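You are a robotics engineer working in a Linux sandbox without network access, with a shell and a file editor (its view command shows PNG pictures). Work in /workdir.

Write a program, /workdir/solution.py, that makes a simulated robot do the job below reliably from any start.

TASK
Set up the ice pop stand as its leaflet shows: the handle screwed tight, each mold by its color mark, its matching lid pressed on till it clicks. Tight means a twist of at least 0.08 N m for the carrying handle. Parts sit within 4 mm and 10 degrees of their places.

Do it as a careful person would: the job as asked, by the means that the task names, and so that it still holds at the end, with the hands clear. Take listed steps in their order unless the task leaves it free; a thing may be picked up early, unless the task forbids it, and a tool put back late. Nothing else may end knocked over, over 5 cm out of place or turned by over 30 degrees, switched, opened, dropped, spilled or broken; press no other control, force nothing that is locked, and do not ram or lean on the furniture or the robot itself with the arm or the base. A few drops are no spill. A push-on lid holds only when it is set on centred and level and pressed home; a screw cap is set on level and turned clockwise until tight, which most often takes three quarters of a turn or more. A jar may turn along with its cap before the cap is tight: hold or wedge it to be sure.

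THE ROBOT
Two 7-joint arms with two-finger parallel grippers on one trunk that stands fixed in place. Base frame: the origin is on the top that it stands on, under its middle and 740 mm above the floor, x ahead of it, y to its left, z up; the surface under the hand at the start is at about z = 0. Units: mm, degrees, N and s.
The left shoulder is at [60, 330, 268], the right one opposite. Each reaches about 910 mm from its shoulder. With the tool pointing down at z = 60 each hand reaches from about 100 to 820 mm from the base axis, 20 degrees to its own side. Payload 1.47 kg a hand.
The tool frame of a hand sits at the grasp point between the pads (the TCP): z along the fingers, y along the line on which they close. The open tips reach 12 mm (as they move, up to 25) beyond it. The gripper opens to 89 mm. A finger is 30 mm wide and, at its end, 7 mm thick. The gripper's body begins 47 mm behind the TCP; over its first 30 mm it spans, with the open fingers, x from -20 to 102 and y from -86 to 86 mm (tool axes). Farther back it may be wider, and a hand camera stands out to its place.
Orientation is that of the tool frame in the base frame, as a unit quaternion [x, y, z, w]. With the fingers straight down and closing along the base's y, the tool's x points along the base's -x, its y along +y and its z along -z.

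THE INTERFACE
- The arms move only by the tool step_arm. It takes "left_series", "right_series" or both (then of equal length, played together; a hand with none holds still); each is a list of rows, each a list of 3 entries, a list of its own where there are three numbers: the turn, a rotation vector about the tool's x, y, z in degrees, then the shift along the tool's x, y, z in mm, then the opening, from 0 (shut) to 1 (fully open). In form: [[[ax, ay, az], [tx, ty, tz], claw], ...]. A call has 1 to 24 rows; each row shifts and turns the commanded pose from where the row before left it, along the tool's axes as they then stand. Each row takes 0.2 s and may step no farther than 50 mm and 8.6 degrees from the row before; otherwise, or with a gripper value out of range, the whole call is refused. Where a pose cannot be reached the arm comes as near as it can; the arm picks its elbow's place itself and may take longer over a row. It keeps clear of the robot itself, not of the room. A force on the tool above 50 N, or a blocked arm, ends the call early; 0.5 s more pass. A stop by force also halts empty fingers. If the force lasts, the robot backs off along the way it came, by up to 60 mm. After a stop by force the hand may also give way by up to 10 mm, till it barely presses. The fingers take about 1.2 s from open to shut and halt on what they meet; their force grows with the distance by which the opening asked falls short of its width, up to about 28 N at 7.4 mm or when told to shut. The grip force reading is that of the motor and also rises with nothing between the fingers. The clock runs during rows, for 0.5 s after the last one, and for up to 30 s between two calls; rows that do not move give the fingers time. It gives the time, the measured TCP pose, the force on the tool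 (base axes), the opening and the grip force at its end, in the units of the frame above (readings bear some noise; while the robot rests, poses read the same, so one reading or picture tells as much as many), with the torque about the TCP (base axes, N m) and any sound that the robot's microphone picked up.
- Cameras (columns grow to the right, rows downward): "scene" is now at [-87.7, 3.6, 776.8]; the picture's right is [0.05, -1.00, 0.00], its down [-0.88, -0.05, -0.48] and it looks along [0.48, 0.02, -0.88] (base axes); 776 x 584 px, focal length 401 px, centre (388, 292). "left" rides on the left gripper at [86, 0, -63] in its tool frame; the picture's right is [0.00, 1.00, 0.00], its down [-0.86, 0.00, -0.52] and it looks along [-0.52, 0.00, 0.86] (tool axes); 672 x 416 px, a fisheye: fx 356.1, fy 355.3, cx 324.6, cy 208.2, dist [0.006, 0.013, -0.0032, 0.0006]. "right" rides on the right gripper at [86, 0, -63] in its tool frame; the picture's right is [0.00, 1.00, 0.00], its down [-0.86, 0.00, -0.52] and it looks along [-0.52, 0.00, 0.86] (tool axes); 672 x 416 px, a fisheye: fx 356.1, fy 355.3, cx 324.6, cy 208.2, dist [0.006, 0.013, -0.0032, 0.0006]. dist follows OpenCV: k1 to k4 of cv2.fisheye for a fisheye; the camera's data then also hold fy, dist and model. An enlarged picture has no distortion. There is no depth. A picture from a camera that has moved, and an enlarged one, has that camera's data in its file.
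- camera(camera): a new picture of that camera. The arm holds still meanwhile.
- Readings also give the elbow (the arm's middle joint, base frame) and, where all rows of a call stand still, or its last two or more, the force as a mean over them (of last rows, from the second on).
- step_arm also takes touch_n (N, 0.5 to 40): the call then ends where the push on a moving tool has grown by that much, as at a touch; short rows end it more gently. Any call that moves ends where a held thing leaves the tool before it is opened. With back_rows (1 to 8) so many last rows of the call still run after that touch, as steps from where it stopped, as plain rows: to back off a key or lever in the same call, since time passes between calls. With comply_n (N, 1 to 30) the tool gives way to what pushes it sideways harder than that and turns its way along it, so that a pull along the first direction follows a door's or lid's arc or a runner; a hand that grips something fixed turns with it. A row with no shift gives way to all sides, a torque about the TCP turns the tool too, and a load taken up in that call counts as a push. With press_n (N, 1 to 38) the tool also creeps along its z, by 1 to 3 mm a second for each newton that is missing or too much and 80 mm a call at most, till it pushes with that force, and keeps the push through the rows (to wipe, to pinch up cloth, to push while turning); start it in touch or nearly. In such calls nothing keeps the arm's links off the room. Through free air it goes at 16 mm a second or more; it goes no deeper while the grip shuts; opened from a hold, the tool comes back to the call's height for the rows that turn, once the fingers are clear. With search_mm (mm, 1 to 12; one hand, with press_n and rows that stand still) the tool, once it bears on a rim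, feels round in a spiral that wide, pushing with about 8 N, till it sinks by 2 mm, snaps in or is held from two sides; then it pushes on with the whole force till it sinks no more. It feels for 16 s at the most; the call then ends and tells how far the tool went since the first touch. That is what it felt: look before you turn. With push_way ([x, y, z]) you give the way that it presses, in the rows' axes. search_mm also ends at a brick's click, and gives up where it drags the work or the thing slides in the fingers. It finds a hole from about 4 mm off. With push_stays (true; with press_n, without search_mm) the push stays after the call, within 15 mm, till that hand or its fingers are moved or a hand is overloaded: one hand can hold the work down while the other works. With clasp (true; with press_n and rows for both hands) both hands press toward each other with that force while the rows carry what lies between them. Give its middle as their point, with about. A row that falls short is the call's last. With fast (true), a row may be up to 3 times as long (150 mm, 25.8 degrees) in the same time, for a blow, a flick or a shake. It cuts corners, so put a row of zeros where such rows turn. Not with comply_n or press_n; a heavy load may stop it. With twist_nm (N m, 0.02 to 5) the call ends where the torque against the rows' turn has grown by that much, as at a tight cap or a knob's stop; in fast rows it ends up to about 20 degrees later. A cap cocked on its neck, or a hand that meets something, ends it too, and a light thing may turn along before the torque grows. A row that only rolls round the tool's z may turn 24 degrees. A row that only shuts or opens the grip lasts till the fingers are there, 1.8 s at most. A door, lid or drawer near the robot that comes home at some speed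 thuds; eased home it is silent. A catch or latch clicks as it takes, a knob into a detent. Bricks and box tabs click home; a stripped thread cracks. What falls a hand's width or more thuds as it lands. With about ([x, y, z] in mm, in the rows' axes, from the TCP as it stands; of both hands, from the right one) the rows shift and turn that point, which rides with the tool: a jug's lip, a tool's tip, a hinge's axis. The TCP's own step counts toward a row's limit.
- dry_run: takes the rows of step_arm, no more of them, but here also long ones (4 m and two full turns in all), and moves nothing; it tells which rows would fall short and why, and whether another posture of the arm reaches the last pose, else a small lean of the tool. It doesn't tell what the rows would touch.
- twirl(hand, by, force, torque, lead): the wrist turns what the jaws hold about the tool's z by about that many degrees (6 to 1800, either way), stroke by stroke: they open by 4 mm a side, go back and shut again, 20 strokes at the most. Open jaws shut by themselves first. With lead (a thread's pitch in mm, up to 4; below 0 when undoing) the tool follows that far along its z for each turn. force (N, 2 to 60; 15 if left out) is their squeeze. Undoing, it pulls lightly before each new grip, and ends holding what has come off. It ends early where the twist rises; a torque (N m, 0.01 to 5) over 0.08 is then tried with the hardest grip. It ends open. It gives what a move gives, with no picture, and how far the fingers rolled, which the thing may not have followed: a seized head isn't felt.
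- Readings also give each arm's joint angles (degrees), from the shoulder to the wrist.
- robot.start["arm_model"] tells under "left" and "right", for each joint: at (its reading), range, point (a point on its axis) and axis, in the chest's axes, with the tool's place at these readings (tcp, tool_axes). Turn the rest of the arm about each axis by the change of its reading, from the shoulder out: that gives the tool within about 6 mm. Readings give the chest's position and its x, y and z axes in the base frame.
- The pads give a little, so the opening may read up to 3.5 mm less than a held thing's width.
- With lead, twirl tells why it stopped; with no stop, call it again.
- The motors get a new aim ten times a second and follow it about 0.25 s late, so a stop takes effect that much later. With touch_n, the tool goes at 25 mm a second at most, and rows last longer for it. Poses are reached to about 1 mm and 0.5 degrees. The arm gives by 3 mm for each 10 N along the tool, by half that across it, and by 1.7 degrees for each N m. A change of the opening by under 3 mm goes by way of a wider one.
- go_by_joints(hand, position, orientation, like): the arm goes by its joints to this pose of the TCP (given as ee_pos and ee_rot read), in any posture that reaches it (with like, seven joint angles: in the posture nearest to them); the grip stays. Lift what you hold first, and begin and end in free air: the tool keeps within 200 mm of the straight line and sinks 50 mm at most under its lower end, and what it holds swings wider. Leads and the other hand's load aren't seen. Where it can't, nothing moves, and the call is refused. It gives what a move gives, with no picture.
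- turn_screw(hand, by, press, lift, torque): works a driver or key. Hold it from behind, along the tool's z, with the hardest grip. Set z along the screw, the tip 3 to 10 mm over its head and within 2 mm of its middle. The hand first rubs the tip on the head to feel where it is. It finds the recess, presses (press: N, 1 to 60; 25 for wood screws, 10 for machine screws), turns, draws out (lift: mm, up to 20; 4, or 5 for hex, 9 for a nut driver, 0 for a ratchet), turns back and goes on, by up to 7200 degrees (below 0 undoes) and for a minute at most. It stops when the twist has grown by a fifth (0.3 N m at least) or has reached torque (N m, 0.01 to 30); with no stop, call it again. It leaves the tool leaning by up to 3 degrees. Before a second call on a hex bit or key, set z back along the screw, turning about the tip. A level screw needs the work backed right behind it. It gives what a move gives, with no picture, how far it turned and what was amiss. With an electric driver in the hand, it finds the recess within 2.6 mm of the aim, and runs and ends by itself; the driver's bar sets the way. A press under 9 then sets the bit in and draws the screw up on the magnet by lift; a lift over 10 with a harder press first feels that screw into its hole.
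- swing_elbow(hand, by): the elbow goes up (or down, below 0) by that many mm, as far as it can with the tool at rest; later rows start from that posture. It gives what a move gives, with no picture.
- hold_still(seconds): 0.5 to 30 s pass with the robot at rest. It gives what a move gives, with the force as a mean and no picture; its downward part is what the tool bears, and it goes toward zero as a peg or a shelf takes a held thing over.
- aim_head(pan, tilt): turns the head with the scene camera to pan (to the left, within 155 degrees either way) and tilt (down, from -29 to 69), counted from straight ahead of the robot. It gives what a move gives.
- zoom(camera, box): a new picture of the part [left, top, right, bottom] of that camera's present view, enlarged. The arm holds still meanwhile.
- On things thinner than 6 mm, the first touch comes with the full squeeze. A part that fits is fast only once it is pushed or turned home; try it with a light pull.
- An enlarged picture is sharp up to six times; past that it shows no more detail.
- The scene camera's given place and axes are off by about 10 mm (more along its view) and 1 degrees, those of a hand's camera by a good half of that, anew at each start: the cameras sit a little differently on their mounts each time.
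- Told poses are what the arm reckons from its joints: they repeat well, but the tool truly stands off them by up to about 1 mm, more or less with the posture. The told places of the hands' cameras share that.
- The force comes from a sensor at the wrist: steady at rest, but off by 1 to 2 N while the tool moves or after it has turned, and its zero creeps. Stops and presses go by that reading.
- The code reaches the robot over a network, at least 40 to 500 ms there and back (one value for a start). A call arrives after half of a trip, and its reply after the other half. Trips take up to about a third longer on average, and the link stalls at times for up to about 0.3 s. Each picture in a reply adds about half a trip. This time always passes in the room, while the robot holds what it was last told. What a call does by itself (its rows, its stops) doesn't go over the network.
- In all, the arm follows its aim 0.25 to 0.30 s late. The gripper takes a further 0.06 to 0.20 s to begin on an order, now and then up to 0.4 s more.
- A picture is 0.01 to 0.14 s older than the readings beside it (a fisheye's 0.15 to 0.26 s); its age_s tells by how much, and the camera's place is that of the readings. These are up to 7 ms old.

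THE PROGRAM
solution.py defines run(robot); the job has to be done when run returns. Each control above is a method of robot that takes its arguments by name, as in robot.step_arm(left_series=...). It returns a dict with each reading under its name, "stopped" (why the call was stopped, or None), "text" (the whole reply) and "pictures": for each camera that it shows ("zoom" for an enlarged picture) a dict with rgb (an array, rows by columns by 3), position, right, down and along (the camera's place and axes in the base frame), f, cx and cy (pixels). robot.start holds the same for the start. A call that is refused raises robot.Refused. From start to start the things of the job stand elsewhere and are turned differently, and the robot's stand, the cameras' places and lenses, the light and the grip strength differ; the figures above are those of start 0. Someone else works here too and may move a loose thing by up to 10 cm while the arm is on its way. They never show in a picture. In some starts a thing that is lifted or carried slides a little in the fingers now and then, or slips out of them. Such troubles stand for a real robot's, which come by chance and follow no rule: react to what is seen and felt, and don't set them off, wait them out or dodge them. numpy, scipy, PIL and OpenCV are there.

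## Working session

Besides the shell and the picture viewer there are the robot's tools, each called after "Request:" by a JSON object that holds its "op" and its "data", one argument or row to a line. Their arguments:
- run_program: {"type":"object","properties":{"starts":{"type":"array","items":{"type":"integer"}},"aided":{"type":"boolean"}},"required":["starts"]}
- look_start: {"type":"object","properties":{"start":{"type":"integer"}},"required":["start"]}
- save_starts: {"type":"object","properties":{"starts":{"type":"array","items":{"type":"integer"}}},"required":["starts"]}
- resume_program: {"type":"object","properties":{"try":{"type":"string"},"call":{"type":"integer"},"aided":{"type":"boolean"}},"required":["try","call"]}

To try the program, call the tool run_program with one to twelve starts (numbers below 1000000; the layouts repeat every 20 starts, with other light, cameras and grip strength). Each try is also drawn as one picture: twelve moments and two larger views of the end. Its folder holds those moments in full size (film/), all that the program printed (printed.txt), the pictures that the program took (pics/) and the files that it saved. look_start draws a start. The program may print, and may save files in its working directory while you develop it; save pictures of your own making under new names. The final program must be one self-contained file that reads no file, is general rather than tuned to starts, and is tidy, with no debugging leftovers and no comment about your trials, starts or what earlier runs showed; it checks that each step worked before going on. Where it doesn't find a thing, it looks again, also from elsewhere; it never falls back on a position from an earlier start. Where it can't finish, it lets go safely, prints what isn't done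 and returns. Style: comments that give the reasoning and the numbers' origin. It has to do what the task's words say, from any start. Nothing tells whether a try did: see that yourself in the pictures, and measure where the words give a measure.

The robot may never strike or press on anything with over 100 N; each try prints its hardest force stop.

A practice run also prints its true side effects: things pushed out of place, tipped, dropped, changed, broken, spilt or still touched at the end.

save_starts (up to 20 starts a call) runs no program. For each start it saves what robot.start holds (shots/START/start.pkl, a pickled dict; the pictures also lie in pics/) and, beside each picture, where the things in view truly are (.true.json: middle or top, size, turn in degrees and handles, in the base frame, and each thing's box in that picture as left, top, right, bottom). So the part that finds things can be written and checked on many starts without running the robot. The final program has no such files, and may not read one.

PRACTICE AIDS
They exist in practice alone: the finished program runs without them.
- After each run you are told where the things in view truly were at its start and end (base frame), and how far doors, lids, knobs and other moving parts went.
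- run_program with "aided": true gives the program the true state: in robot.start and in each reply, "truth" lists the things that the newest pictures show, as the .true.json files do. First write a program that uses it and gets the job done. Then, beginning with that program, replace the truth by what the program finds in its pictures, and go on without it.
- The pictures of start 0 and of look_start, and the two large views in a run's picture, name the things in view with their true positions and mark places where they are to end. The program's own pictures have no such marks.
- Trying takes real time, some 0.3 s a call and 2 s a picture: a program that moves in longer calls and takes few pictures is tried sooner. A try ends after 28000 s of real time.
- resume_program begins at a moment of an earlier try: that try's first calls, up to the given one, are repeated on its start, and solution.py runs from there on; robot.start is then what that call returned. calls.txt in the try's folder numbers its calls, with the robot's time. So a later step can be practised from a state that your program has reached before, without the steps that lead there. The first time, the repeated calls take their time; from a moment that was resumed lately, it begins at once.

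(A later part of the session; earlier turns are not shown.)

```bash
cd /workdir && cat src/30_vision.py src/40_arm.py
```

```text
# ---------------------------------------------------------------------------
# Vision: a known shape is searched for by the contrast along its outline, then fitted to edges
# ---------------------------------------------------------------------------

# Hue and saturation after white balance. Wood and grey are there to compete with the parts.
TINTS = {"yellow": (47, 0.88), "blue": (227, 0.72), "pink": (333, 0.58), "purple": (268, 0.61),
         "green": (133, 0.61), "wood": (34, 0.53), "shaded wood": (29, 0.66), "grey": (0, 0.0)}
DARK = 0.36             # black parts show about 0.23 of white, shaded white 0.5 and more


def white_of(rgb):
    """A camera's colour for white: the bright, pale, unclipped pixels (table, stand, wall)."""
    pixels = rgb[::3, ::3].reshape(-1, 3).astype(np.float32)
    top = pixels.max(1)
    pale = pixels[(pixels.min(1) > 0.55 * top) & (top < 250)]
    return np.median(pale[pale.sum(1) >= np.percentile(pale.sum(1), 60)], 0)


def sample(image, uv):
    """Interpolated values of an image at an array (rows, columns, 2) of pixel positions."""
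    return cv2.remap(image, uv.astype(np.float32) - 0.5, None, cv2.INTER_LINEAR,
                     borderMode=cv2.BORDER_REPLICATE)


class View:
    """A picture with its camera. The mount is the frame in which the camera's error is constant."""

    def __init__(self, picture, mount, white, error, hands=()):
        self.picture, self.mount = picture, mount
        self.image = cv2.GaussianBlur(picture["rgb"].astype(np.float32) / white, (0, 0), 0.7)
        self.hands = list(hands)    # boxes round the robot's hands as they stood
        self.maps = {}
        self.correct(error)

    def correct(self, error):
        """Put the camera where it truly is: off its told place by a shift and a turn."""
        told = np.array([self.picture[axis] for axis in ("right", "down", "along")])
        self.origin = self.picture["position"] + self.mount @ error[:3]
        self.axes = told @ turn(*(self.mount @ error[3:]))[:3, :3].T

    def project(self, points):
        lens = self.picture
        x, y, z = np.moveaxis((points - self.origin) @ self.axes.T, -1, 0)
        if lens.get("model") == "fisheye":
            radius = np.hypot(x, y) + 1e-9
            angle = np.arctan2(radius, z)
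            scale = angle * np.polyval([*lens["dist"][::-1], 1.0], angle ** 2) / radius
        else:
            scale = 1.0 / np.maximum(z, 1.0)
        return np.stack([lens["cx"] + lens["f"] * x * scale,
                         lens["cy"] + lens.get("fy", lens["f"]) * y * scale], -1)

    def slopes(self, points):
        """Pixels per mm that each point moves along the base's axes: (points, 2, 3)."""
        here = self.project(points)
        return np.stack([self.project(points + 0.1 * axis) - here for axis in np.eye(3)], -1) / 0.1

    def pixels_per_mm(self, point):
        return self.picture["f"] / np.linalg.norm(point - self.origin)

    def shows(self, uv, border=4):
        """Which pixel positions are in the picture."""
        return ((uv > border) & (uv < np.array(self.image.shape[1::-1]) - border)).all(-1)

    def likeness(self, colour, blur=0.0):
        """For each pixel, from 0 to 1, how much it is of this colour; "any" is any of the six."""
        if not self.maps:
            hue, saturation, value = cv2.split(cv2.cvtColor(self.image, cv2.COLOR_RGB2HSV))
            # The darkest pixels are mostly grain, so their tint counts for less.
            tint = saturation * value / (value + 0.02) * np.exp(1j * np.radians(hue))
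            votes = {name: np.exp(-np.abs(tint - s * np.exp(1j * np.radians(h))) ** 2 / 0.04)
                     for name, (h, s) in TINTS.items()}
            votes["black"] = votes["grey"] / (1 + np.exp(np.minimum((value - DARK) / 0.04, 30)))
            total = sum(votes[name] for name in TINTS) + 1e-9
            for name in LEAFLET_ORDER:
                self.maps[name, 0.0] = (votes[name] / total).astype(np.float32)
            self.maps["any", 0.0] = sum(self.maps[name, 0.0] for name in LEAFLET_ORDER)
        blur = round(float(blur), 1)
        if (colour, blur) not in self.maps:
            sharp = self.image if colour is None else self.maps[colour, 0.0]
            self.maps[colour, blur] = cv2.GaussianBlur(sharp, (0, 0), blur) if blur else sharp
        return self.maps[colour, blur]


class Finder:
    """Looks for one shape in some views; boxes in the way hide parts of its outline."""

    def __init__(self, views, shape, colour, in_the_way=()):
        self.views, self.shape, self.colour = views, shape, colour
        self.in_the_way = list(in_the_way)

    def outline(self, view, pose, spacing):
        """Points on the silhouette that nothing hides, their pixels and outward normals, and how
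        many points the whole silhouette has."""
        pieces = [carry(pose, points) for points in self.shape]
        # Hulls are taken in a flat picture aimed at the shape, where straight edges stay straight.
        ahead = np.concatenate(pieces).mean(0) - view.origin
        ahead /= np.linalg.norm(ahead)
        side = np.cross(view.axes[1], ahead)
        basis = np.array([side, np.cross(ahead, side), ahead])

        def flatten(points):
            x = (points - view.origin) @ basis.T
            return view.picture["f"] * x[:, :2] / np.maximum(x[:, 2:], 1.0)

        hulls = []
        for points in pieces:
            ring = cv2.convexHull(flatten(points).astype(np.float32), returnPoints=False).ravel()
            hulls.append(points[np.append(ring, ring[0])])
        rims = [flatten(hull) for hull in hulls]
        points, ways, owners = [], [], []
        for own, (hull, rim) in enumerate(zip(hulls, rims)):
            run = np.append(0, np.cumsum(np.hypot(*np.diff(rim, axis=0).T)))
            at = np.arange(min(spacing, run[-1]) / 2, run[-1], spacing)
            points.append(np.stack([np.interp(at, run, hull[:, i]) for i in range(3)], 1))
            ways.append(np.diff(hull, axis=0)[np.searchsorted(run, at, "right") - 1])
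            owners.append(np.full(len(at), own))
        points, ways, owners = map(np.concatenate, (points, ways, owners))
        flat, outer = flatten(points), np.ones(len(points), bool)
        for own, rim in enumerate(rims):
            edge, off = np.diff(rim, axis=0), flat[:, None] - rim[:-1]
            depth = (edge[:, 0] * off[..., 1] - edge[:, 1] * off[..., 0]) / (np.hypot(*edge.T) + 1e-9)
            outer &= (owners == own) | (depth.min(1) < -1.5)
        seen = outer & ~blocked(view.origin, points, self.in_the_way + view.hands)
        points, ways = points[seen], ways[seen]
        uv = view.project(points)
        along = view.project(points + 0.1 * ways / np.linalg.norm(ways, axis=1)[:, None]) - uv
        normals = along[:, ::-1] * (1, -1) / (np.hypot(*along.T)[:, None] + 1e-12)
        return points, uv, normals, outer.sum()

    def contrast(self, view, pose, offsets, step):
        """How well the outline parts the shape from its ground, for each of many small shifts:
        the sums over its points, and how many count."""
        scale = view.pixels_per_mm(pose[:3, 3])
        points, uv, normals, whole = self.outline(view, pose, 4.0 * scale)
        if not len(points):
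            return np.zeros((2, len(offsets)))
        uv = uv + (offsets @ view.slopes(points).reshape(-1, 3).T).reshape(len(offsets), -1, 2)
        reach = max(1.5, 0.6 * step * scale)
        image = view.likeness(self.colour, 0.5 * round(reach))
        across = sample(image, uv - reach * normals) - sample(image, uv + reach * normals)
        if self.colour is None:
            # White and steel have no colour of their own: any clean edge along the outline
            # counts, however faint, but print and wood grain, which also change along it, do not.
            way = 1.5 * reach * normals[:, ::-1] * (1, -1)
            along = np.linalg.norm(sample(image, uv - way) - sample(image, uv + way), axis=2)
            across = np.linalg.norm(across, axis=2)
            across = (across - along) / (across + along + 0.04)
        seen = view.shows(uv)
        # A mostly hidden outline must not win on the strength of a few points.
        return np.array([(across * seen).sum(1), np.maximum(seen.sum(1), 0.5 * whole)])

    def search(self, seeds, offsets, step):
        """The best shift of each seed pose, as (score, pose), the best first."""
        found = []
        for seed in seeds:
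            total, count = sum(self.contrast(view, seed, offsets, step) for view in self.views)
            score = total / np.maximum(count, 1)
            found.append((float(score.max()), shift(*offsets[score.argmax()]) @ seed))
        return sorted(found, key=lambda item: -item[0])

    def edges(self, view, pose, reach):
        """The picture's edges within reach (pixels) of the outline: the outline's points and
        normals, the pixels matched, and how clear each match is (0 to 1)."""
        points, uv, normals, _ = self.outline(view, pose, 3.0)
        seen = view.shows(uv)
        points, uv, normals = points[seen], uv[seen], normals[seen]
        if not len(points):
            return points, normals, uv, np.zeros(0)
        reach = int(np.ceil(reach))
        offsets = np.arange(-reach - 3, reach + 4)
        lines = uv[:, None] + offsets[:, None] * normals[:, None]
        way = 1.5 * normals[:, None, ::-1] * (1, -1)
        profile = np.mean([sample(view.image, lines + side * way) for side in (-1, 0, 1)], 0)
        rise = np.linalg.norm(profile[:, 2:] - profile[:, :-2], axis=2)
        before, here, after = rise[:, 1:-3], rise[:, 2:-2], rise[:, 3:-1]
        clear = here / (here + 0.04) * (here >= before) * (here > after)
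        if self.colour is not None:
            like = sample(view.likeness(self.colour), lines)
            inside = np.maximum(like[:, :-6], like[:, 1:-5])
            outside = np.minimum(like[:, 6:], like[:, 5:-1])
            clear *= np.clip(1.5 * (inside - outside), 0, 1)
        best = (clear * np.exp(-0.5 * (offsets[3:-3] / (reach + 1.0)) ** 2)).argmax(1)
        at = np.arange(len(points)), best
        bend = np.minimum(before[at] - 2 * here[at] + after[at], -1e-6)
        offset = best - reach + np.clip(0.5 * (before[at] - after[at]) / bend, -0.5, 0.5)
        return points, normals, uv + offset[:, None] * normals, clear[at]

    def fit(self, guess, spread, frame=None, reach=4.0):
        """Fit a pose to the edges: (support, pose).

        spread tells how far the guess may be off, in mm along and degrees about the axes of a
        frame (by default the base's axes at the guess); reach, how far off (mm) edges are looked
        for at first. The support is the share of the outline in view that ends up on an edge.
        """
        frame = shift(*guess[:3, 3]) if frame is None else frame
        pivot, axes = frame[:3, 3], np.kron(np.eye(2), frame[:3, :3])
        stiffness = axes @ np.diag(1.0 / np.square(spread)) @ axes.T
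        change, pose, support = np.zeros(6), guess, 0.0
        for share in (1.0, 1.0, 0.7, 0.5, 0.35, 0.25, 0.0, 0.0, 0.0):
            matrix, pull, hits = stiffness.copy(), -stiffness @ change, [[]]
            for view in self.views:
                scale = view.pixels_per_mm(pivot)
                near = max(2.0, 0.6 * scale)
                # Neighbouring points err together: 8 mm of outline make one measure, which is
                # good to 0.25 mm and a thousandth of the distance.
                trust = 3.0 / (8 * scale) / (scale * (0.25 + np.linalg.norm(pivot - view.origin) / 1000)) ** 2
                pixels = max(near, share * reach * scale)
                points, normals, found, clear = self.edges(view, pose, pixels)
                if not len(points):
                    continue
                miss = ((found - view.project(points)) * normals).sum(1)
                slope = np.einsum("pi,pij->pj", normals, view.slopes(points))
                slope = np.hstack([slope, np.radians(np.cross(points - pivot - change[:3], slope))])
                weight = trust * clear / (1 + (miss / (0.4 * pixels)) ** 2)
                matrix += slope.T @ (weight[:, None] * slope)
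                pull += slope.T @ (weight * miss)
                hits.append((np.abs(miss) < 0.75 * near) & (clear > 0.3))
            hits = np.concatenate(hits)
            if hits.sum() < 5:
                return 0.0, guess
            change += np.linalg.solve(matrix, pull)
            pose = nudge(guess, change, pivot)
            support = hits.sum() / max(len(hits), 40)
        return support, pose

    def best(self, seeds, offsets, step, spread, frame=None, tries=2):
        """Search, then fit the best few: (support, pose)."""
        found = self.search(seeds, offsets, step)[:tries]
        return max((self.fit(pose, spread, frame, max(3.0, step)) for _, pose in found), key=lambda item: item[0])


def calibrate(views, sightings, stand, spread):
    """A camera's error from its views of the stand's marks: (error, stand's pose, worst slack).

    sightings holds the stand as each view alone shows it; spread, how far the stand may be off
    in x, y, z and heading. Each view gets some slack, since the arm stands up to 1 mm off.
    """
    marks, matches = Finder(views, SHAPES["stand"], "any"), []
    for view, sighting in zip(views, sightings):
        points, normals, found, clear = marks.edges(view, sighting, 2.0)
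        good = clear > 0.3
        matches.append((carry(inverse(sighting), points[good]), normals[good], found[good]))

    def placed(values):
        return nudge(stand, np.array([*values[6:9], 0, 0, values[9]]))

    def misses(values):
        slack = values[10:].reshape(-1, 3)
        # What is expected beforehand: the mount within 8 mm and 0.7 degrees, the arm within 0.5 mm.
        rows = [values[:3] / 8.0, values[3:6] / 0.7, values[6:10] / spread, slack.ravel() / 0.5]
        for view, off, (points, normals, found) in zip(views, slack, matches):
            view.correct(values[:6])
            miss = ((view.project(carry(placed(values), points) + off) - found) * normals).sum(1)
            rows.append(miss / 2.0)
        return np.concatenate(rows)

    values = least_squares(misses, np.zeros(10 + 3 * len(views))).x
    misses(values)
    return values[:6], placed(values), np.abs(values[10:]).max()


def patches(view, colour, height, area, count):
    """Middles of the largest patches of a colour, taken to lie at a height, within an area."""
    step = 4.0
    x, y = np.meshgrid(np.arange(*area[0], step), np.arange(*area[1], step), indexing="ij")
    points = np.stack([x, y, np.full_like(x, height)], -1)
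    uv = view.project(points)
    amount = cv2.GaussianBlur(sample(view.likeness(colour, 1.0), uv) * view.shows(uv), (0, 0), 10 / step)
    found = []
    while len(found) < count and amount.max() > 0.25:
        found.append(points[np.unravel_index(amount.argmax(), amount.shape)])
        amount[np.linalg.norm(points - found[-1], axis=2) < 40] = 0
    return found


# ---------------------------------------------------------------------------
# The robot: its arms' joints and bodies, its moves and its cameras
# ---------------------------------------------------------------------------

FULLY_OPEN = 88.7
PAD_MIDDLE = 8.0        # along the tool's z
CAMERA_IN_TOOL = np.array([86.0, 0.0, -63.0])
CAMERA_PITCH = 31.2     # between the tool's z and the camera's view


class Trouble(Exception):
    """A step did not work out."""


def fingertip(opening):
    """How far the tips reach beyond the TCP: 26 mm at most, as the fingers swing on 55 mm links."""
    return 26 - 55 + np.sqrt(55 ** 2 - (opening / 2 - 9.5) ** 2)


def hand_boxes(opening):
    """The hand in the tool's frame, as measured in pictures from the other hand; pads first."""
    half, tip = opening / 2, fingertip(opening)
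    finger = [box((-16, 16), (half, half + 7), (tip - 40, tip)),
              box((-8, 8), (half, half + 13), (tip - 50, tip - 9)),
              shift(0, half + 15, tip - 43) @ turn(x=-40) @ box((-7, 7), (0, 44), (-20, 0)),
              box((-7, 7), (0, min(half + 50, 86)), (-85, -47))]
    body = [box((-20, 28), (-51, 51), (-80, -47)), box((-28, 32), (-51, 51), (-112, -80)),
            box((-37, 37), (-51, 51), (-150, -112)),
            box((-56, -34), (-17, 17), (-118, -81)),    # plug housing
            box((70, 108), (-16, 16), (-99, -60)),      # camera
            box((30, 95), (-16, 16), (-127, -92)),      # its bracket
            box((-42, 42), (-42, 42), (-290, -150))]    # last link of the arm
    return np.array([turn(z=side) @ part for part in finger for side in (0, 180)] + body)


def viewpoint(point, yaw, slant, away):
    """The tool pose whose camera looks at a point from so far away, slanting from the vertical."""
    pose = pointing_down(yaw, slant - CAMERA_PITCH)
    sight = turn(y=-CAMERA_PITCH)[:3, 2]
    return shift(*point) @ pose @ shift(*-(CAMERA_IN_TOOL + away * sight))


class Camera:
    """A camera with what has been learned of it: its white and its mount's error."""

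    def __init__(self, robot, name, picture, mount):
        self.robot, self.name = robot, name
        self.white, self.error = white_of(picture["rgb"]), np.zeros(6)
        self.first, self.first_mount = View(picture, mount[:3, :3], self.white, self.error), mount

    def take(self, mount, hands, points=None):
        """A view; given points, it is enlarged to the part of the picture that holds them."""
        if points is None:
            picture = self.robot.camera(camera=self.name)["pictures"][self.name]
        else:
            self.first.correct(self.error)
            uv = self.first.project(carry(self.first_mount @ inverse(mount), points))
            size = np.array(self.first.image.shape[1::-1])
            low = np.clip(uv.min(0) - 8, 0, size - 80)
            high = np.clip(uv.max(0) + 8, low + 70, size - 1)
            reply = self.robot.zoom(camera=self.name, box=[int(v) for v in (*low, *high)])
            picture = reply["pictures"]["zoom"]
        return View(picture, mount[:3, :3], self.white, self.error, hands)


class Arm:
    """One arm: its readings, what it holds, and a model of its joints."""

    def __init__(self, start, side):
        self.side, self.sign = side, 1 if side == "left" else -1
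        self.load = None            # the part that it holds,
        self.hold = None            # and that part's pose in the tool's frame
        self.read(start)
        self.opening = self.width   # as last asked for
        model = start["arm_model"][side]
        chest = shift(*start["chest position"])
        chest[:3, :3] = np.transpose(start["chest axes"])
        self.zero, self.range = np.array(model["at"]), np.array(model["range"])
        self.points = carry(chest, model["point"])
        self.axes = model["axis"] @ chest[:3, :3].T
        self.axes /= np.linalg.norm(self.axes, axis=1)[:, None]
        self.tool = chest @ shift(*model["tcp"]) @ turn(*rotation_vector(np.transpose(model["tool_axes"])))
        self.twists = np.zeros((7, 4, 4))
        self.twists[:, :3, :3] = np.cross(np.eye(3), self.axes[:, None])
        self.twists[:, :3, 3] = np.cross(self.points, self.axes)
        # At rest the hand is out at its side, clear of the other arm and of the head's view.
        self.rest = shift(400, 420 * self.sign, 320) @ pointing_down(135 * self.sign)
        self.rest_joints = self.solve(self.rest, np.array([-15.0, -25, 0, 125, 0, 80, -60]))

    def read(self, reply):
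        self.pose = shift(*reply[f"{self.side}_ee_pos"])
        self.pose[:3, :3] = Rotation.from_quat(reply[f"{self.side}_ee_rot"]).as_matrix()
        self.joints = np.array(reply[f"{self.side}_joint angles"])
        self.width = reply[f"{self.side}_grip_width"]
        self.force = np.array(reply[f"{self.side}_wrist_force"])
        if self.load:
            self.load.pose = self.pose @ self.hold

    def forward(self, joints):
        """The tool's pose, and a point on each joint's axis and that axis."""
        angles = np.radians(joints - self.zero)[:, None, None]
        turns = np.eye(4) + np.sin(angles) * self.twists + (1 - np.cos(angles)) * self.twists @ self.twists
        chain = np.array(list(itertools.accumulate(turns, np.matmul)))
        points = np.einsum("jik,jk->ji", chain[:, :3, :3], self.points) + chain[:, :3, 3]
        return chain[-1] @ self.tool, points, np.einsum("jik,jk->ji", chain[:, :3, :3], self.axes)

    def solve(self, goal, joints):
        """Joint angles for a pose by least steps from the given ones, as the robot takes them."""
        for _ in range(40):
            tool, points, axes = self.forward(joints)
            turning = cv2.Rodrigues(goal[:3, :3] @ tool[:3, :3].T)[0].ravel()
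            miss = np.append((goal[:3, 3] - tool[:3, 3]) / 300, turning)    # 300 mm weigh as a radian
            if np.abs(miss).max() < 2e-3:
                return joints
            slopes = np.vstack([np.cross(axes, tool[:3, 3] - points).T / 300, axes.T])
            step = slopes.T @ np.linalg.solve(slopes @ slopes.T + 1e-3 * np.eye(6), miss)
            joints = joints + np.degrees(step) * min(1, 0.3 / np.abs(step).max())
        return None

    def follow(self, poses, joints, spare=4.0):
        """The joint angles along a path; None if one jumps or runs to within spare of its limit."""
        track = []
        for pose in poses:
            after = self.solve(pose, joints)
            if after is None or np.abs(after - joints).max() > 25:
                return None
            room = [np.minimum(q - self.range[:, 0], self.range[:, 1] - q) for q in (joints, after)]
            if ((room[1] < spare) & (room[1] < room[0] - 0.3)).any():
                return None
            track.append(after)
            joints = after
        return track

    def links(self, joints):
        """Boxes round the upper arm, the forearm and the wrist."""
        tool, points, _ = self.forward(joints)
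        shoulder, elbow, wrist = points[[1, 3, 5]]
        return [beam(shoulder, elbow, 65), beam(elbow, wrist, 60), beam(wrist, carry(tool, (0, 0, -247)), 50)]

    def hand(self):
        """Boxes round the hand as it stands."""
        return list(self.pose @ hand_boxes(self.width))
```

```bash
cd /workdir && cat src/50_rig.py src/60_survey.py
```

```text
SPARE_JOINTS = np.array([12, 12, 12, 9, 12, 12, 16])    # degrees that plans leave for corrections


class Dropped(Trouble):
    """A part has left the fingers."""


class Rig:
    """Both arms and the three cameras, with moves that keep clear of all that is known."""

    def __init__(self, robot):
        self.robot = robot
        self.arms = [Arm(robot.start, side) for side in ("left", "right")]
        self.cameras = {arm.side: Camera(robot, arm.side, robot.start["pictures"][arm.side], arm.pose)
                        for arm in self.arms}
        self.parts = []
        self.fixtures = []
        self.call("aim_head", pan=0.0, tilt=62.0)   # the middle of the work is then mid-picture
        self.cameras["scene"] = Camera(robot, "scene", robot.camera(camera="scene")["pictures"]["scene"], np.eye(4))

    def other(self, arm):
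        return self.arms[arm is self.arms[0]]

    def call(self, control, **arguments):
        try:
            reply = getattr(self.robot, control)(**arguments)
        except self.robot.Refused as refusal:
            raise Trouble(f"{control} was refused: {refusal}") from None
        for arm in self.arms:
            arm.read(reply)
        return reply

    def look(self, arm=None, points=None):
        """A view from a hand's camera or, without an arm, from the head."""
        hands = [part for each in self.arms for part in each.hand()]
        if arm is None:
            links = [part for each in self.arms for part in each.links(each.joints)]
            return self.cameras["scene"].take(np.eye(4), hands + links, points)
        return self.cameras[arm.side].take(arm.pose, arm.hand()[:6] + self.other(arm).hand(), points)

    # -- Keeping clear

    def things(self, but=()):
        """Boxes round the known things."""
        return self.fixtures + [solid for part in self.parts if part.pose is not None and part not in but
                                for solid in part.pose @ part.solid]

    def hand_room(self, poses, opening, but=(), load=None, floor=None):
        """The least gap between a hand at these poses, with its load's boxes, and the things.

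        Given a floor, the fingers may reach down to it; else they too stay above the clutter.
        """
        hand = np.array(poses)[:, None] @ hand_boxes(opening)
        things = self.things(but) + PILLAR
        room = min(gap(hand, things), gap(hand if floor is None else hand[:, 4:], CLUTTER))
        if floor is not None and lowest(hand) < floor:
            return -1.0
        if load is not None:
            room = min(room, gap(np.array(poses)[:, None] @ load, things))
        return room

    def arm_room(self, arm, poses, track, other_pose=None, other_joints=None):
        """The least gap between an arm along a path and the other arm, or its links and the things."""
        other = self.other(arm)
        if other_pose is None:
            other_pose, other_joints = other.pose, other.joints
        links = np.array([arm.links(joints) for joints in track])
        hand = np.array(poses)[:, None] @ hand_boxes(arm.width)
        other_links, other_hand = other.links(other_joints), list(other_pose @ hand_boxes(other.width))
        # The joint model is good to 6 mm, and the robot's elbow strays some more from my guess.
        return min(gap(links, other_links + other_hand + self.things([arm.load])) - 15,
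                   gap(hand, other_links) - 15, gap(hand, other_hand))

    def reach(self, arm, poses):
        """The joint angles along these poses when the arm comes to them from its rest; or None."""
        for extra_roll in (0, 360, -360):
            track = arm.follow(self.leg(arm.rest, poses[0], extra_roll), arm.rest_joints, spare=SPARE_JOINTS)
            track = track and arm.follow(poses, track[-1], spare=SPARE_JOINTS)
            if track:
                return track
        return None

    @staticmethod
    def leg(start, goal, extra_roll):
        """A straight way in rows of at most 40 mm and 8 degrees."""
        fine = glide(start, goal, (0.05,), extra_roll)[0]
        count = max(1, int(np.ceil(20 * max(distance(start, fine) / 40, misturn(start, fine) / 8))))
        return list(glide(start, goal, np.arange(1, count + 1) / count, extra_roll))

    def route(self, arm, goal, wanted=18.0):
        """Poses that take a hand to a goal in free air: straight, or else up, across and down."""
        load = arm.hold @ arm.load.solid if arm.load else None

        def room(poses):
            return self.hand_room(poses, max(arm.width, arm.opening), [arm.load], load)

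        def raised(pose, height):
            return shift(z=max(0.0, height - pose[2, 3])) @ pose

        wanted = min(wanted, room([arm.pose]) - 1, room([goal]) - 1)
        aside = np.array([340.0, 240 * arm.sign, 340])
        best = -np.inf, None
        for height, turn_aside in ((0, None), (220, None), (280, None), (350, None), (300, 0), (300, 1)):
            first, last = raised(arm.pose, height), raised(goal, height)
            for extra_roll in (0, 360, -360):
                if turn_aside is None:
                    across = self.leg(first, last, extra_roll)
                else:   # All turning is done before or after a stop out at the arm's own side.
                    via = (first, last)[turn_aside].copy()
                    via[:3, 3] = aside
                    across = (self.leg(first, via, extra_roll * turn_aside)
                              + self.leg(via, last, extra_roll * (1 - turn_aside)))
                poses = (stepped(arm.pose, [first], 30) if distance(arm.pose, first) else []) + across
                poses += stepped(last, [goal], 30) if distance(last, goal) else []
                track = arm.follow(poses, arm.joints, spare=5.0)
                if track:
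                    spare = min(room(stepped(arm.pose, poses, 15, 5)) - wanted, self.arm_room(arm, poses, track) - 3)
                    if spare >= 0:
                        return poses
                    best = max(best, (spare, poses), key=lambda item: item[0])
                    break
        if best[0] < min(0.0, 5 - wanted):
            raise Trouble(f"the {arm.side} arm has no clear way")
        return best[1]

    # -- Moving

    def play(self, arm, poses, **options):
        """Play poses as rows, and a still one so that a picture finds the arm at rest.

        Gives the last reply; only a touch that was asked for may end the rows early.
        """
        poses = list(poses) + ([] if options else [poses[-1]])
        for begin in range(0, len(poses), 24):
            rows, before = [], arm.pose
            for pose in poses[begin:begin + 24]:
                step = inverse(before) @ pose
                turning = rotation_vector(step)
                turning *= min(1.0, 8.55 / (np.linalg.norm(turning) + 1e-9))
                rows.append([turning.tolist(), step[:3, 3].tolist(), min(1.0, arm.opening / FULLY_OPEN)])
                before = before @ shift(*step[:3, 3]) @ turn(*turning)
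            reply = self.call("step_arm", **{f"{arm.side}_series": rows}, **options)
            self.check_load(arm)
            if options and reply["stopped"]:
                break
            if not options and (distance(arm.pose, before) > 6 or misturn(arm.pose, before) > 4):
                raise Trouble(f"the {arm.side} arm fell short: {reply['stopped']}")
        return reply

    def check_load(self, arm):
        if arm.load and arm.width < 1.5:
            part, arm.load = arm.load, None
            part.pose = None
            raise Dropped(f"the {part.name} slipped out of the {arm.side} hand")

    def move(self, arm, *corners, stride=20.0):
        """Straight from corner to corner."""
        self.play(arm, stepped(arm.pose, corners, stride))

    def feel(self, arm, goal, force=6.0, stride=5.0):
        """Slowly straight toward a goal; tells whether a touch ended the move."""
        return bool(self.play(arm, stepped(arm.pose, [goal], stride), touch_n=force)["stopped"])

    def travel(self, arm, goal):
        """Through free air; by way of the rest if the joints have wandered too far for that."""
        try:
            poses = self.route(arm, goal)
        except Trouble:
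            self.retire(arm, always=True)
            poses = self.route(arm, goal)
        self.play(arm, poses)

    def grip(self, arm, opening):
        arm.opening = opening
        self.call("step_arm", **{f"{arm.side}_series": [[[0, 0, 0], [0, 0, 0], min(1.0, opening / FULLY_OPEN)]]})

    def retire(self, arm, always=False):
        """Take an arm to its rest, and its elbow back up if it has wandered."""
        if distance(arm.pose, arm.rest) > 10:
            self.play(arm, self.route(arm, arm.rest))
        if np.abs(arm.joints - arm.rest_joints).max() > (3 if always else 12):
            self.call("go_by_joints", hand=arm.side, position=arm.rest[:3, 3].tolist(), like=arm.rest_joints.tolist(),
                      orientation=Rotation.from_matrix(arm.rest[:3, :3]).as_quat().tolist())


# ---------------------------------------------------------------------------
# Finding things
# ---------------------------------------------------------------------------

WORK_AREA = (90.0, 600.0), (-440.0, 440.0)
SURE = 0.6      # support of a fit that is believed: wrong ones mostly get under 0.4


def lying(part, middle, yaw, floor):
    """A mold on its flat side with its middle over a point; its taper tips it by 1.4 degrees."""
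    return shift(*middle[:2], floor + 11) @ turn(z=yaw) @ turn(y=-88.6) @ shift(z=MOLD_LENGTH / 2)


def end_for_end(pose):
    """A lying mold turned round: from afar, its taper hardly shows."""
    return nudge(pose, np.array([0, 0, 0, 0, 0, 180.0]), carry(pose, (0, 0, MIDDLES["mold"])))


def corners_of(part, margin):
    """Points round a part, to enlarge a picture to."""
    cube = grid(1, 1, 1, 1)
    points = np.concatenate([carry(solid, cube) for solid in part.pose @ part.solid])
    return (points[:, None] + margin * cube).reshape(-1, 3)


class Survey(Rig):
    """Knows where the parts are."""

    def __init__(self, robot):
        super().__init__(robot)
        self.stand, self.handle = Part("stand", "any"), Part("handle", None)
        self.molds = {colour: Part("mold", colour) for colour in LEAFLET_ORDER}
        self.lids = {colour: Part("lid", colour) for colour in LEAFLET_ORDER}
        self.parts = [self.stand, self.handle, *self.molds.values(), *self.lids.values()]
        self.seats = {}     # each colour's row and column in the stand

    def finder(self, part, views):
        return Finder(views, part.shape, part.colour, self.things([part]))

    def overview(self):
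        """The work area as the head sees it."""
        return self.look(None, np.array(list(itertools.product(*WORK_AREA, (0, 100)))))

    def survey(self):
        for arm in self.arms:
            self.grip(arm, FULLY_OPEN)
        for arm in sorted(self.arms, key=lambda arm: -arm.sign * arm.pose[1, 3]):
            self.retire(arm)
        scene = self.overview()
        self.stand.pose = self.find_stand(scene)
        self.find_rack([scene])
        views = [view for arm in self.arms for view in self.calibrate_hand(arm)]
        scene = self.overview()
        self.calibrate_head(scene)
        self.read_marks(views)
        self.find_rack(views + [scene])
        for mold in self.molds.values():
            self.find_mold(mold, scene, views)
        self.find_handle(scene, views)

    def find_stand(self, view):
        marks = Finder([view], SHAPES["stand"], "any")
        seeds = [shift(*spot) @ turn(z=yaw) for spot in grid(60, 120, 180) + (270, 0, STAND_TOP)
                 for yaw in range(-90, 90, 9)]
        found = marks.search(seeds, grid(6, 30, 30), 6)[:4]
        seeds = [pose @ turn(z=yaw) for _, pose in found for yaw in (-6, -3, 0, 3, 6)]
        support, pose = marks.best(seeds, grid(2, 6, 6), 2, (5, 5, 20, 0.1, 0.1, 3))
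        if support < SURE:
            raise Trouble("the stand was not found")
        # The scale tells the head's error, not the stand's height: back along the line of sight.
        sight = pose[:3, 3] - view.origin
        return shift(*(view.origin + sight * (STAND_TOP - view.origin[2]) / sight[2])) @ turn(z=heading(pose))

    def sighting(self, view, radius):
        """The stand as one view shows it whose camera may be off: (support, pose)."""
        seeds = [self.stand.pose @ turn(z=yaw) for yaw in (-3, 0, 3)]
        return self.finder(self.stand, [view]).best(seeds, grid(3, radius, radius), 3, (10, 10, 15, 1.5, 1.5, 2))

    def calibrate_hand(self, arm):
        """Look at the marks from near and far and from three sides to learn the mount's error."""
        views, sightings = [], []
        for yaw, slant, away in ((180, 30, 290), (90, 35, 260), (0, 5, 270), (0, 31, 165)):
            goal = viewpoint(self.stand.pose[:3, 3], yaw * arm.sign, slant, away)
            if self.hand_room([goal], arm.width) > 20 and self.reach(arm, [goal]):
                self.travel(arm, goal)
                view = self.look(arm)
                support, pose = self.sighting(view, 42)
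                if support > SURE:
                    views.append(view)
                    sightings.append(pose)
        self.retire(arm)
        if len(views) < 3:
            raise Trouble(f"the {arm.side} camera did not find the stand")
        # The second hand is tied to the first one's result, so that the two agree.
        spread = (30, 30, 0.3, 3) if arm is self.arms[0] else (0.7, 0.7, 0.3, 0.3)
        self.cameras[arm.side].error, self.stand.pose, slack = calibrate(views, sightings, self.stand.pose, spread)
        if slack > 2.5:
            raise Trouble("the stand moved while it was looked at")
        return views

    def calibrate_head(self, view):
        support, pose = self.sighting(view, 42)
        if support < SURE:
            raise Trouble("the head did not find the stand")
        self.cameras["scene"].error = calibrate([view], [pose], self.stand.pose, (0.3, 0.3, 0.3, 0.2))[0]

    def read_marks(self, views):
        """Give each colour the seat whose mark shows it best."""
        score = np.zeros((6, 6))
        for view in views:
            for seat, (row, column) in enumerate(SEATS):
                points = carry(self.stand.pose, grid(2, 2, 12) + (row * MARK_ROW, column * SEAT_PITCH, 0))
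                uv = view.project(points)[None]
                seen = view.shows(uv) & ~blocked(view.origin, points, self.things([self.stand]) + view.hands)
                score[:, seat] += [np.mean(sample(view.likeness(colour), uv) * seen) for colour in LEAFLET_ORDER]
        seats = linear_sum_assignment(-score)[1]
        if score[range(6), seats].min() < 1.0:
            raise Trouble("the stand's marks could not be read")
        self.seats = {colour: SEATS[seat] for colour, seat in zip(LEAFLET_ORDER, seats)}

    def find_rack(self, views):
        """Find the rack by the six lids' plates, and then each lid in it."""
        self.fixtures = []
        plates = Finder(views[-1:], [SHAPES["lid"][0] + (x, y, 0) for x, y in RACK_PLACES], "any")
        seeds = [shift(*spot) @ turn(z=yaw) for spot in grid(60, 120, 120) + (400, 0, RACK_TOP) for yaw in (-8, 0, 8)]
        rack = plates.best(seeds, grid(4, 32, 32), 4, (5, 5, 0.1, 0.1, 0.1, 4))[1]
        self.fixtures = [rack @ RACK, rack @ LEAFLET]
        places = [rack @ shift(x, y) for x, y in RACK_PLACES]
        for lid in self.lids.values():
            lid.pose = None
        for lid in self.lids.values():
            support, pose = self.finder(lid, views).best(places, grid(2, 6, 6), 2, (4, 4, 0.5, 0.5, 0.5, 4), tries=1)
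            lid.pose = pose if support > 0.4 else None

    def find_mold(self, mold, view, more=()):
        """Look for a mold that lies flat on a board or on the table."""
        spots = patches(view, mold.colour, BOARD_TOP + 20, WORK_AREA, 6)
        seeds = [lying(mold, spot, yaw, BOARD_TOP) for spot in spots for yaw in range(0, 360, 12)]
        mold.pose = None
        if seeds:
            seeds = [pose for _, pose in self.finder(mold, [view]).search(seeds, grid(4, 28, 28), 4)[:2]]
            seeds += [end_for_end(pose) for pose in seeds]
            support, pose = self.finder(mold, [view, *more]).best(seeds, grid(2, 4, 4), 2, (5, 5, 0.5, 0.1, 0.1, 6), tries=4)
            mold.pose = pose if support > SURE else None

    def find_handle(self, scene, views):
        """Look for the handle standing on its socket."""
        self.handle.pose = None
        seeds = [shift(*spot) for spot in grid(50, 200, 400) + (350, 0, BOARD_TOP)]
        seeds = [pose for _, pose in self.finder(self.handle, [scene]).search(seeds, grid(2.5, 25, 25), 2.5)[:8]]
        support, pose = self.finder(self.handle, views + [scene]).best(
            seeds, grid(2, 8, 8), 2, (4, 4, 2, 0.1, 0.1, 0.1), tries=3)
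        self.handle.pose = pose if support > 0.4 else None

    # -- Looking again

    def sight(self, part, views, spread):
        """Bring a part's pose up to date; tells whether it is still about where it was."""
        frame = shift(*part.middle())
        finder = self.finder(part, views)
        support, pose = finder.fit(part.pose, spread, frame)
        if support < 0.75:
            seeds = [nudge(part.pose, np.array([0, 0, 0, 0, 0, yaw]), part.middle()) for yaw in (-8, -4, 0, 4, 8)]
            support, pose = max((support, pose), finder.best(seeds, grid(2, 12, 12), 2, spread, frame),
                                key=lambda item: item[0])
        if support < SURE:
            return False
        if part is self.stand:
            for other in self.parts:
                if other.fitted:
                    other.pose = pose @ inverse(part.pose) @ other.pose
        part.pose = pose
        return True

    def pin_to_stand(self, view):
        """Shift a view's camera so that it shows the slots where the stand is held to be. What it
        then measures near the stand is free of the errors of arm and mount."""
        support, pose = Finder([view], SLOTS, None, self.things([self.stand])).fit(
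            self.stand.pose, (2, 2, 0.1, 0.1, 0.1, 0.5), reach=2.5)
        if support < SURE:
            raise Trouble("the stand is not where it was")
        view.origin = view.origin - (pose - self.stand.pose)[:3, 3]

    def sight_load(self, arm, views):
        """Measure how a held part sits: between the pads it slides and swivels, but stays centred."""
        part, pads = arm.load, arm.pose @ shift(z=PAD_MIDDLE)
        finder, spread = self.finder(part, views), (2, 0.7, 2, 3, 4, 3)
        support, pose = finder.fit(part.pose, spread, pads)
        if support < 0.75:
            seeds = [pads @ turn(y=swivel) @ inverse(pads) @ part.pose for swivel in range(-30, 31, 5)]
            offsets = grid(2, x=16, z=20) @ pads[:3, :3].T
            support, pose = max((support, pose), finder.best(seeds, offsets, 2, spread, pads, tries=3),
                                key=lambda item: item[0])
        if support < SURE:
            return False
        part.pose, arm.hold = pose, inverse(arm.pose) @ pose
        return True
```

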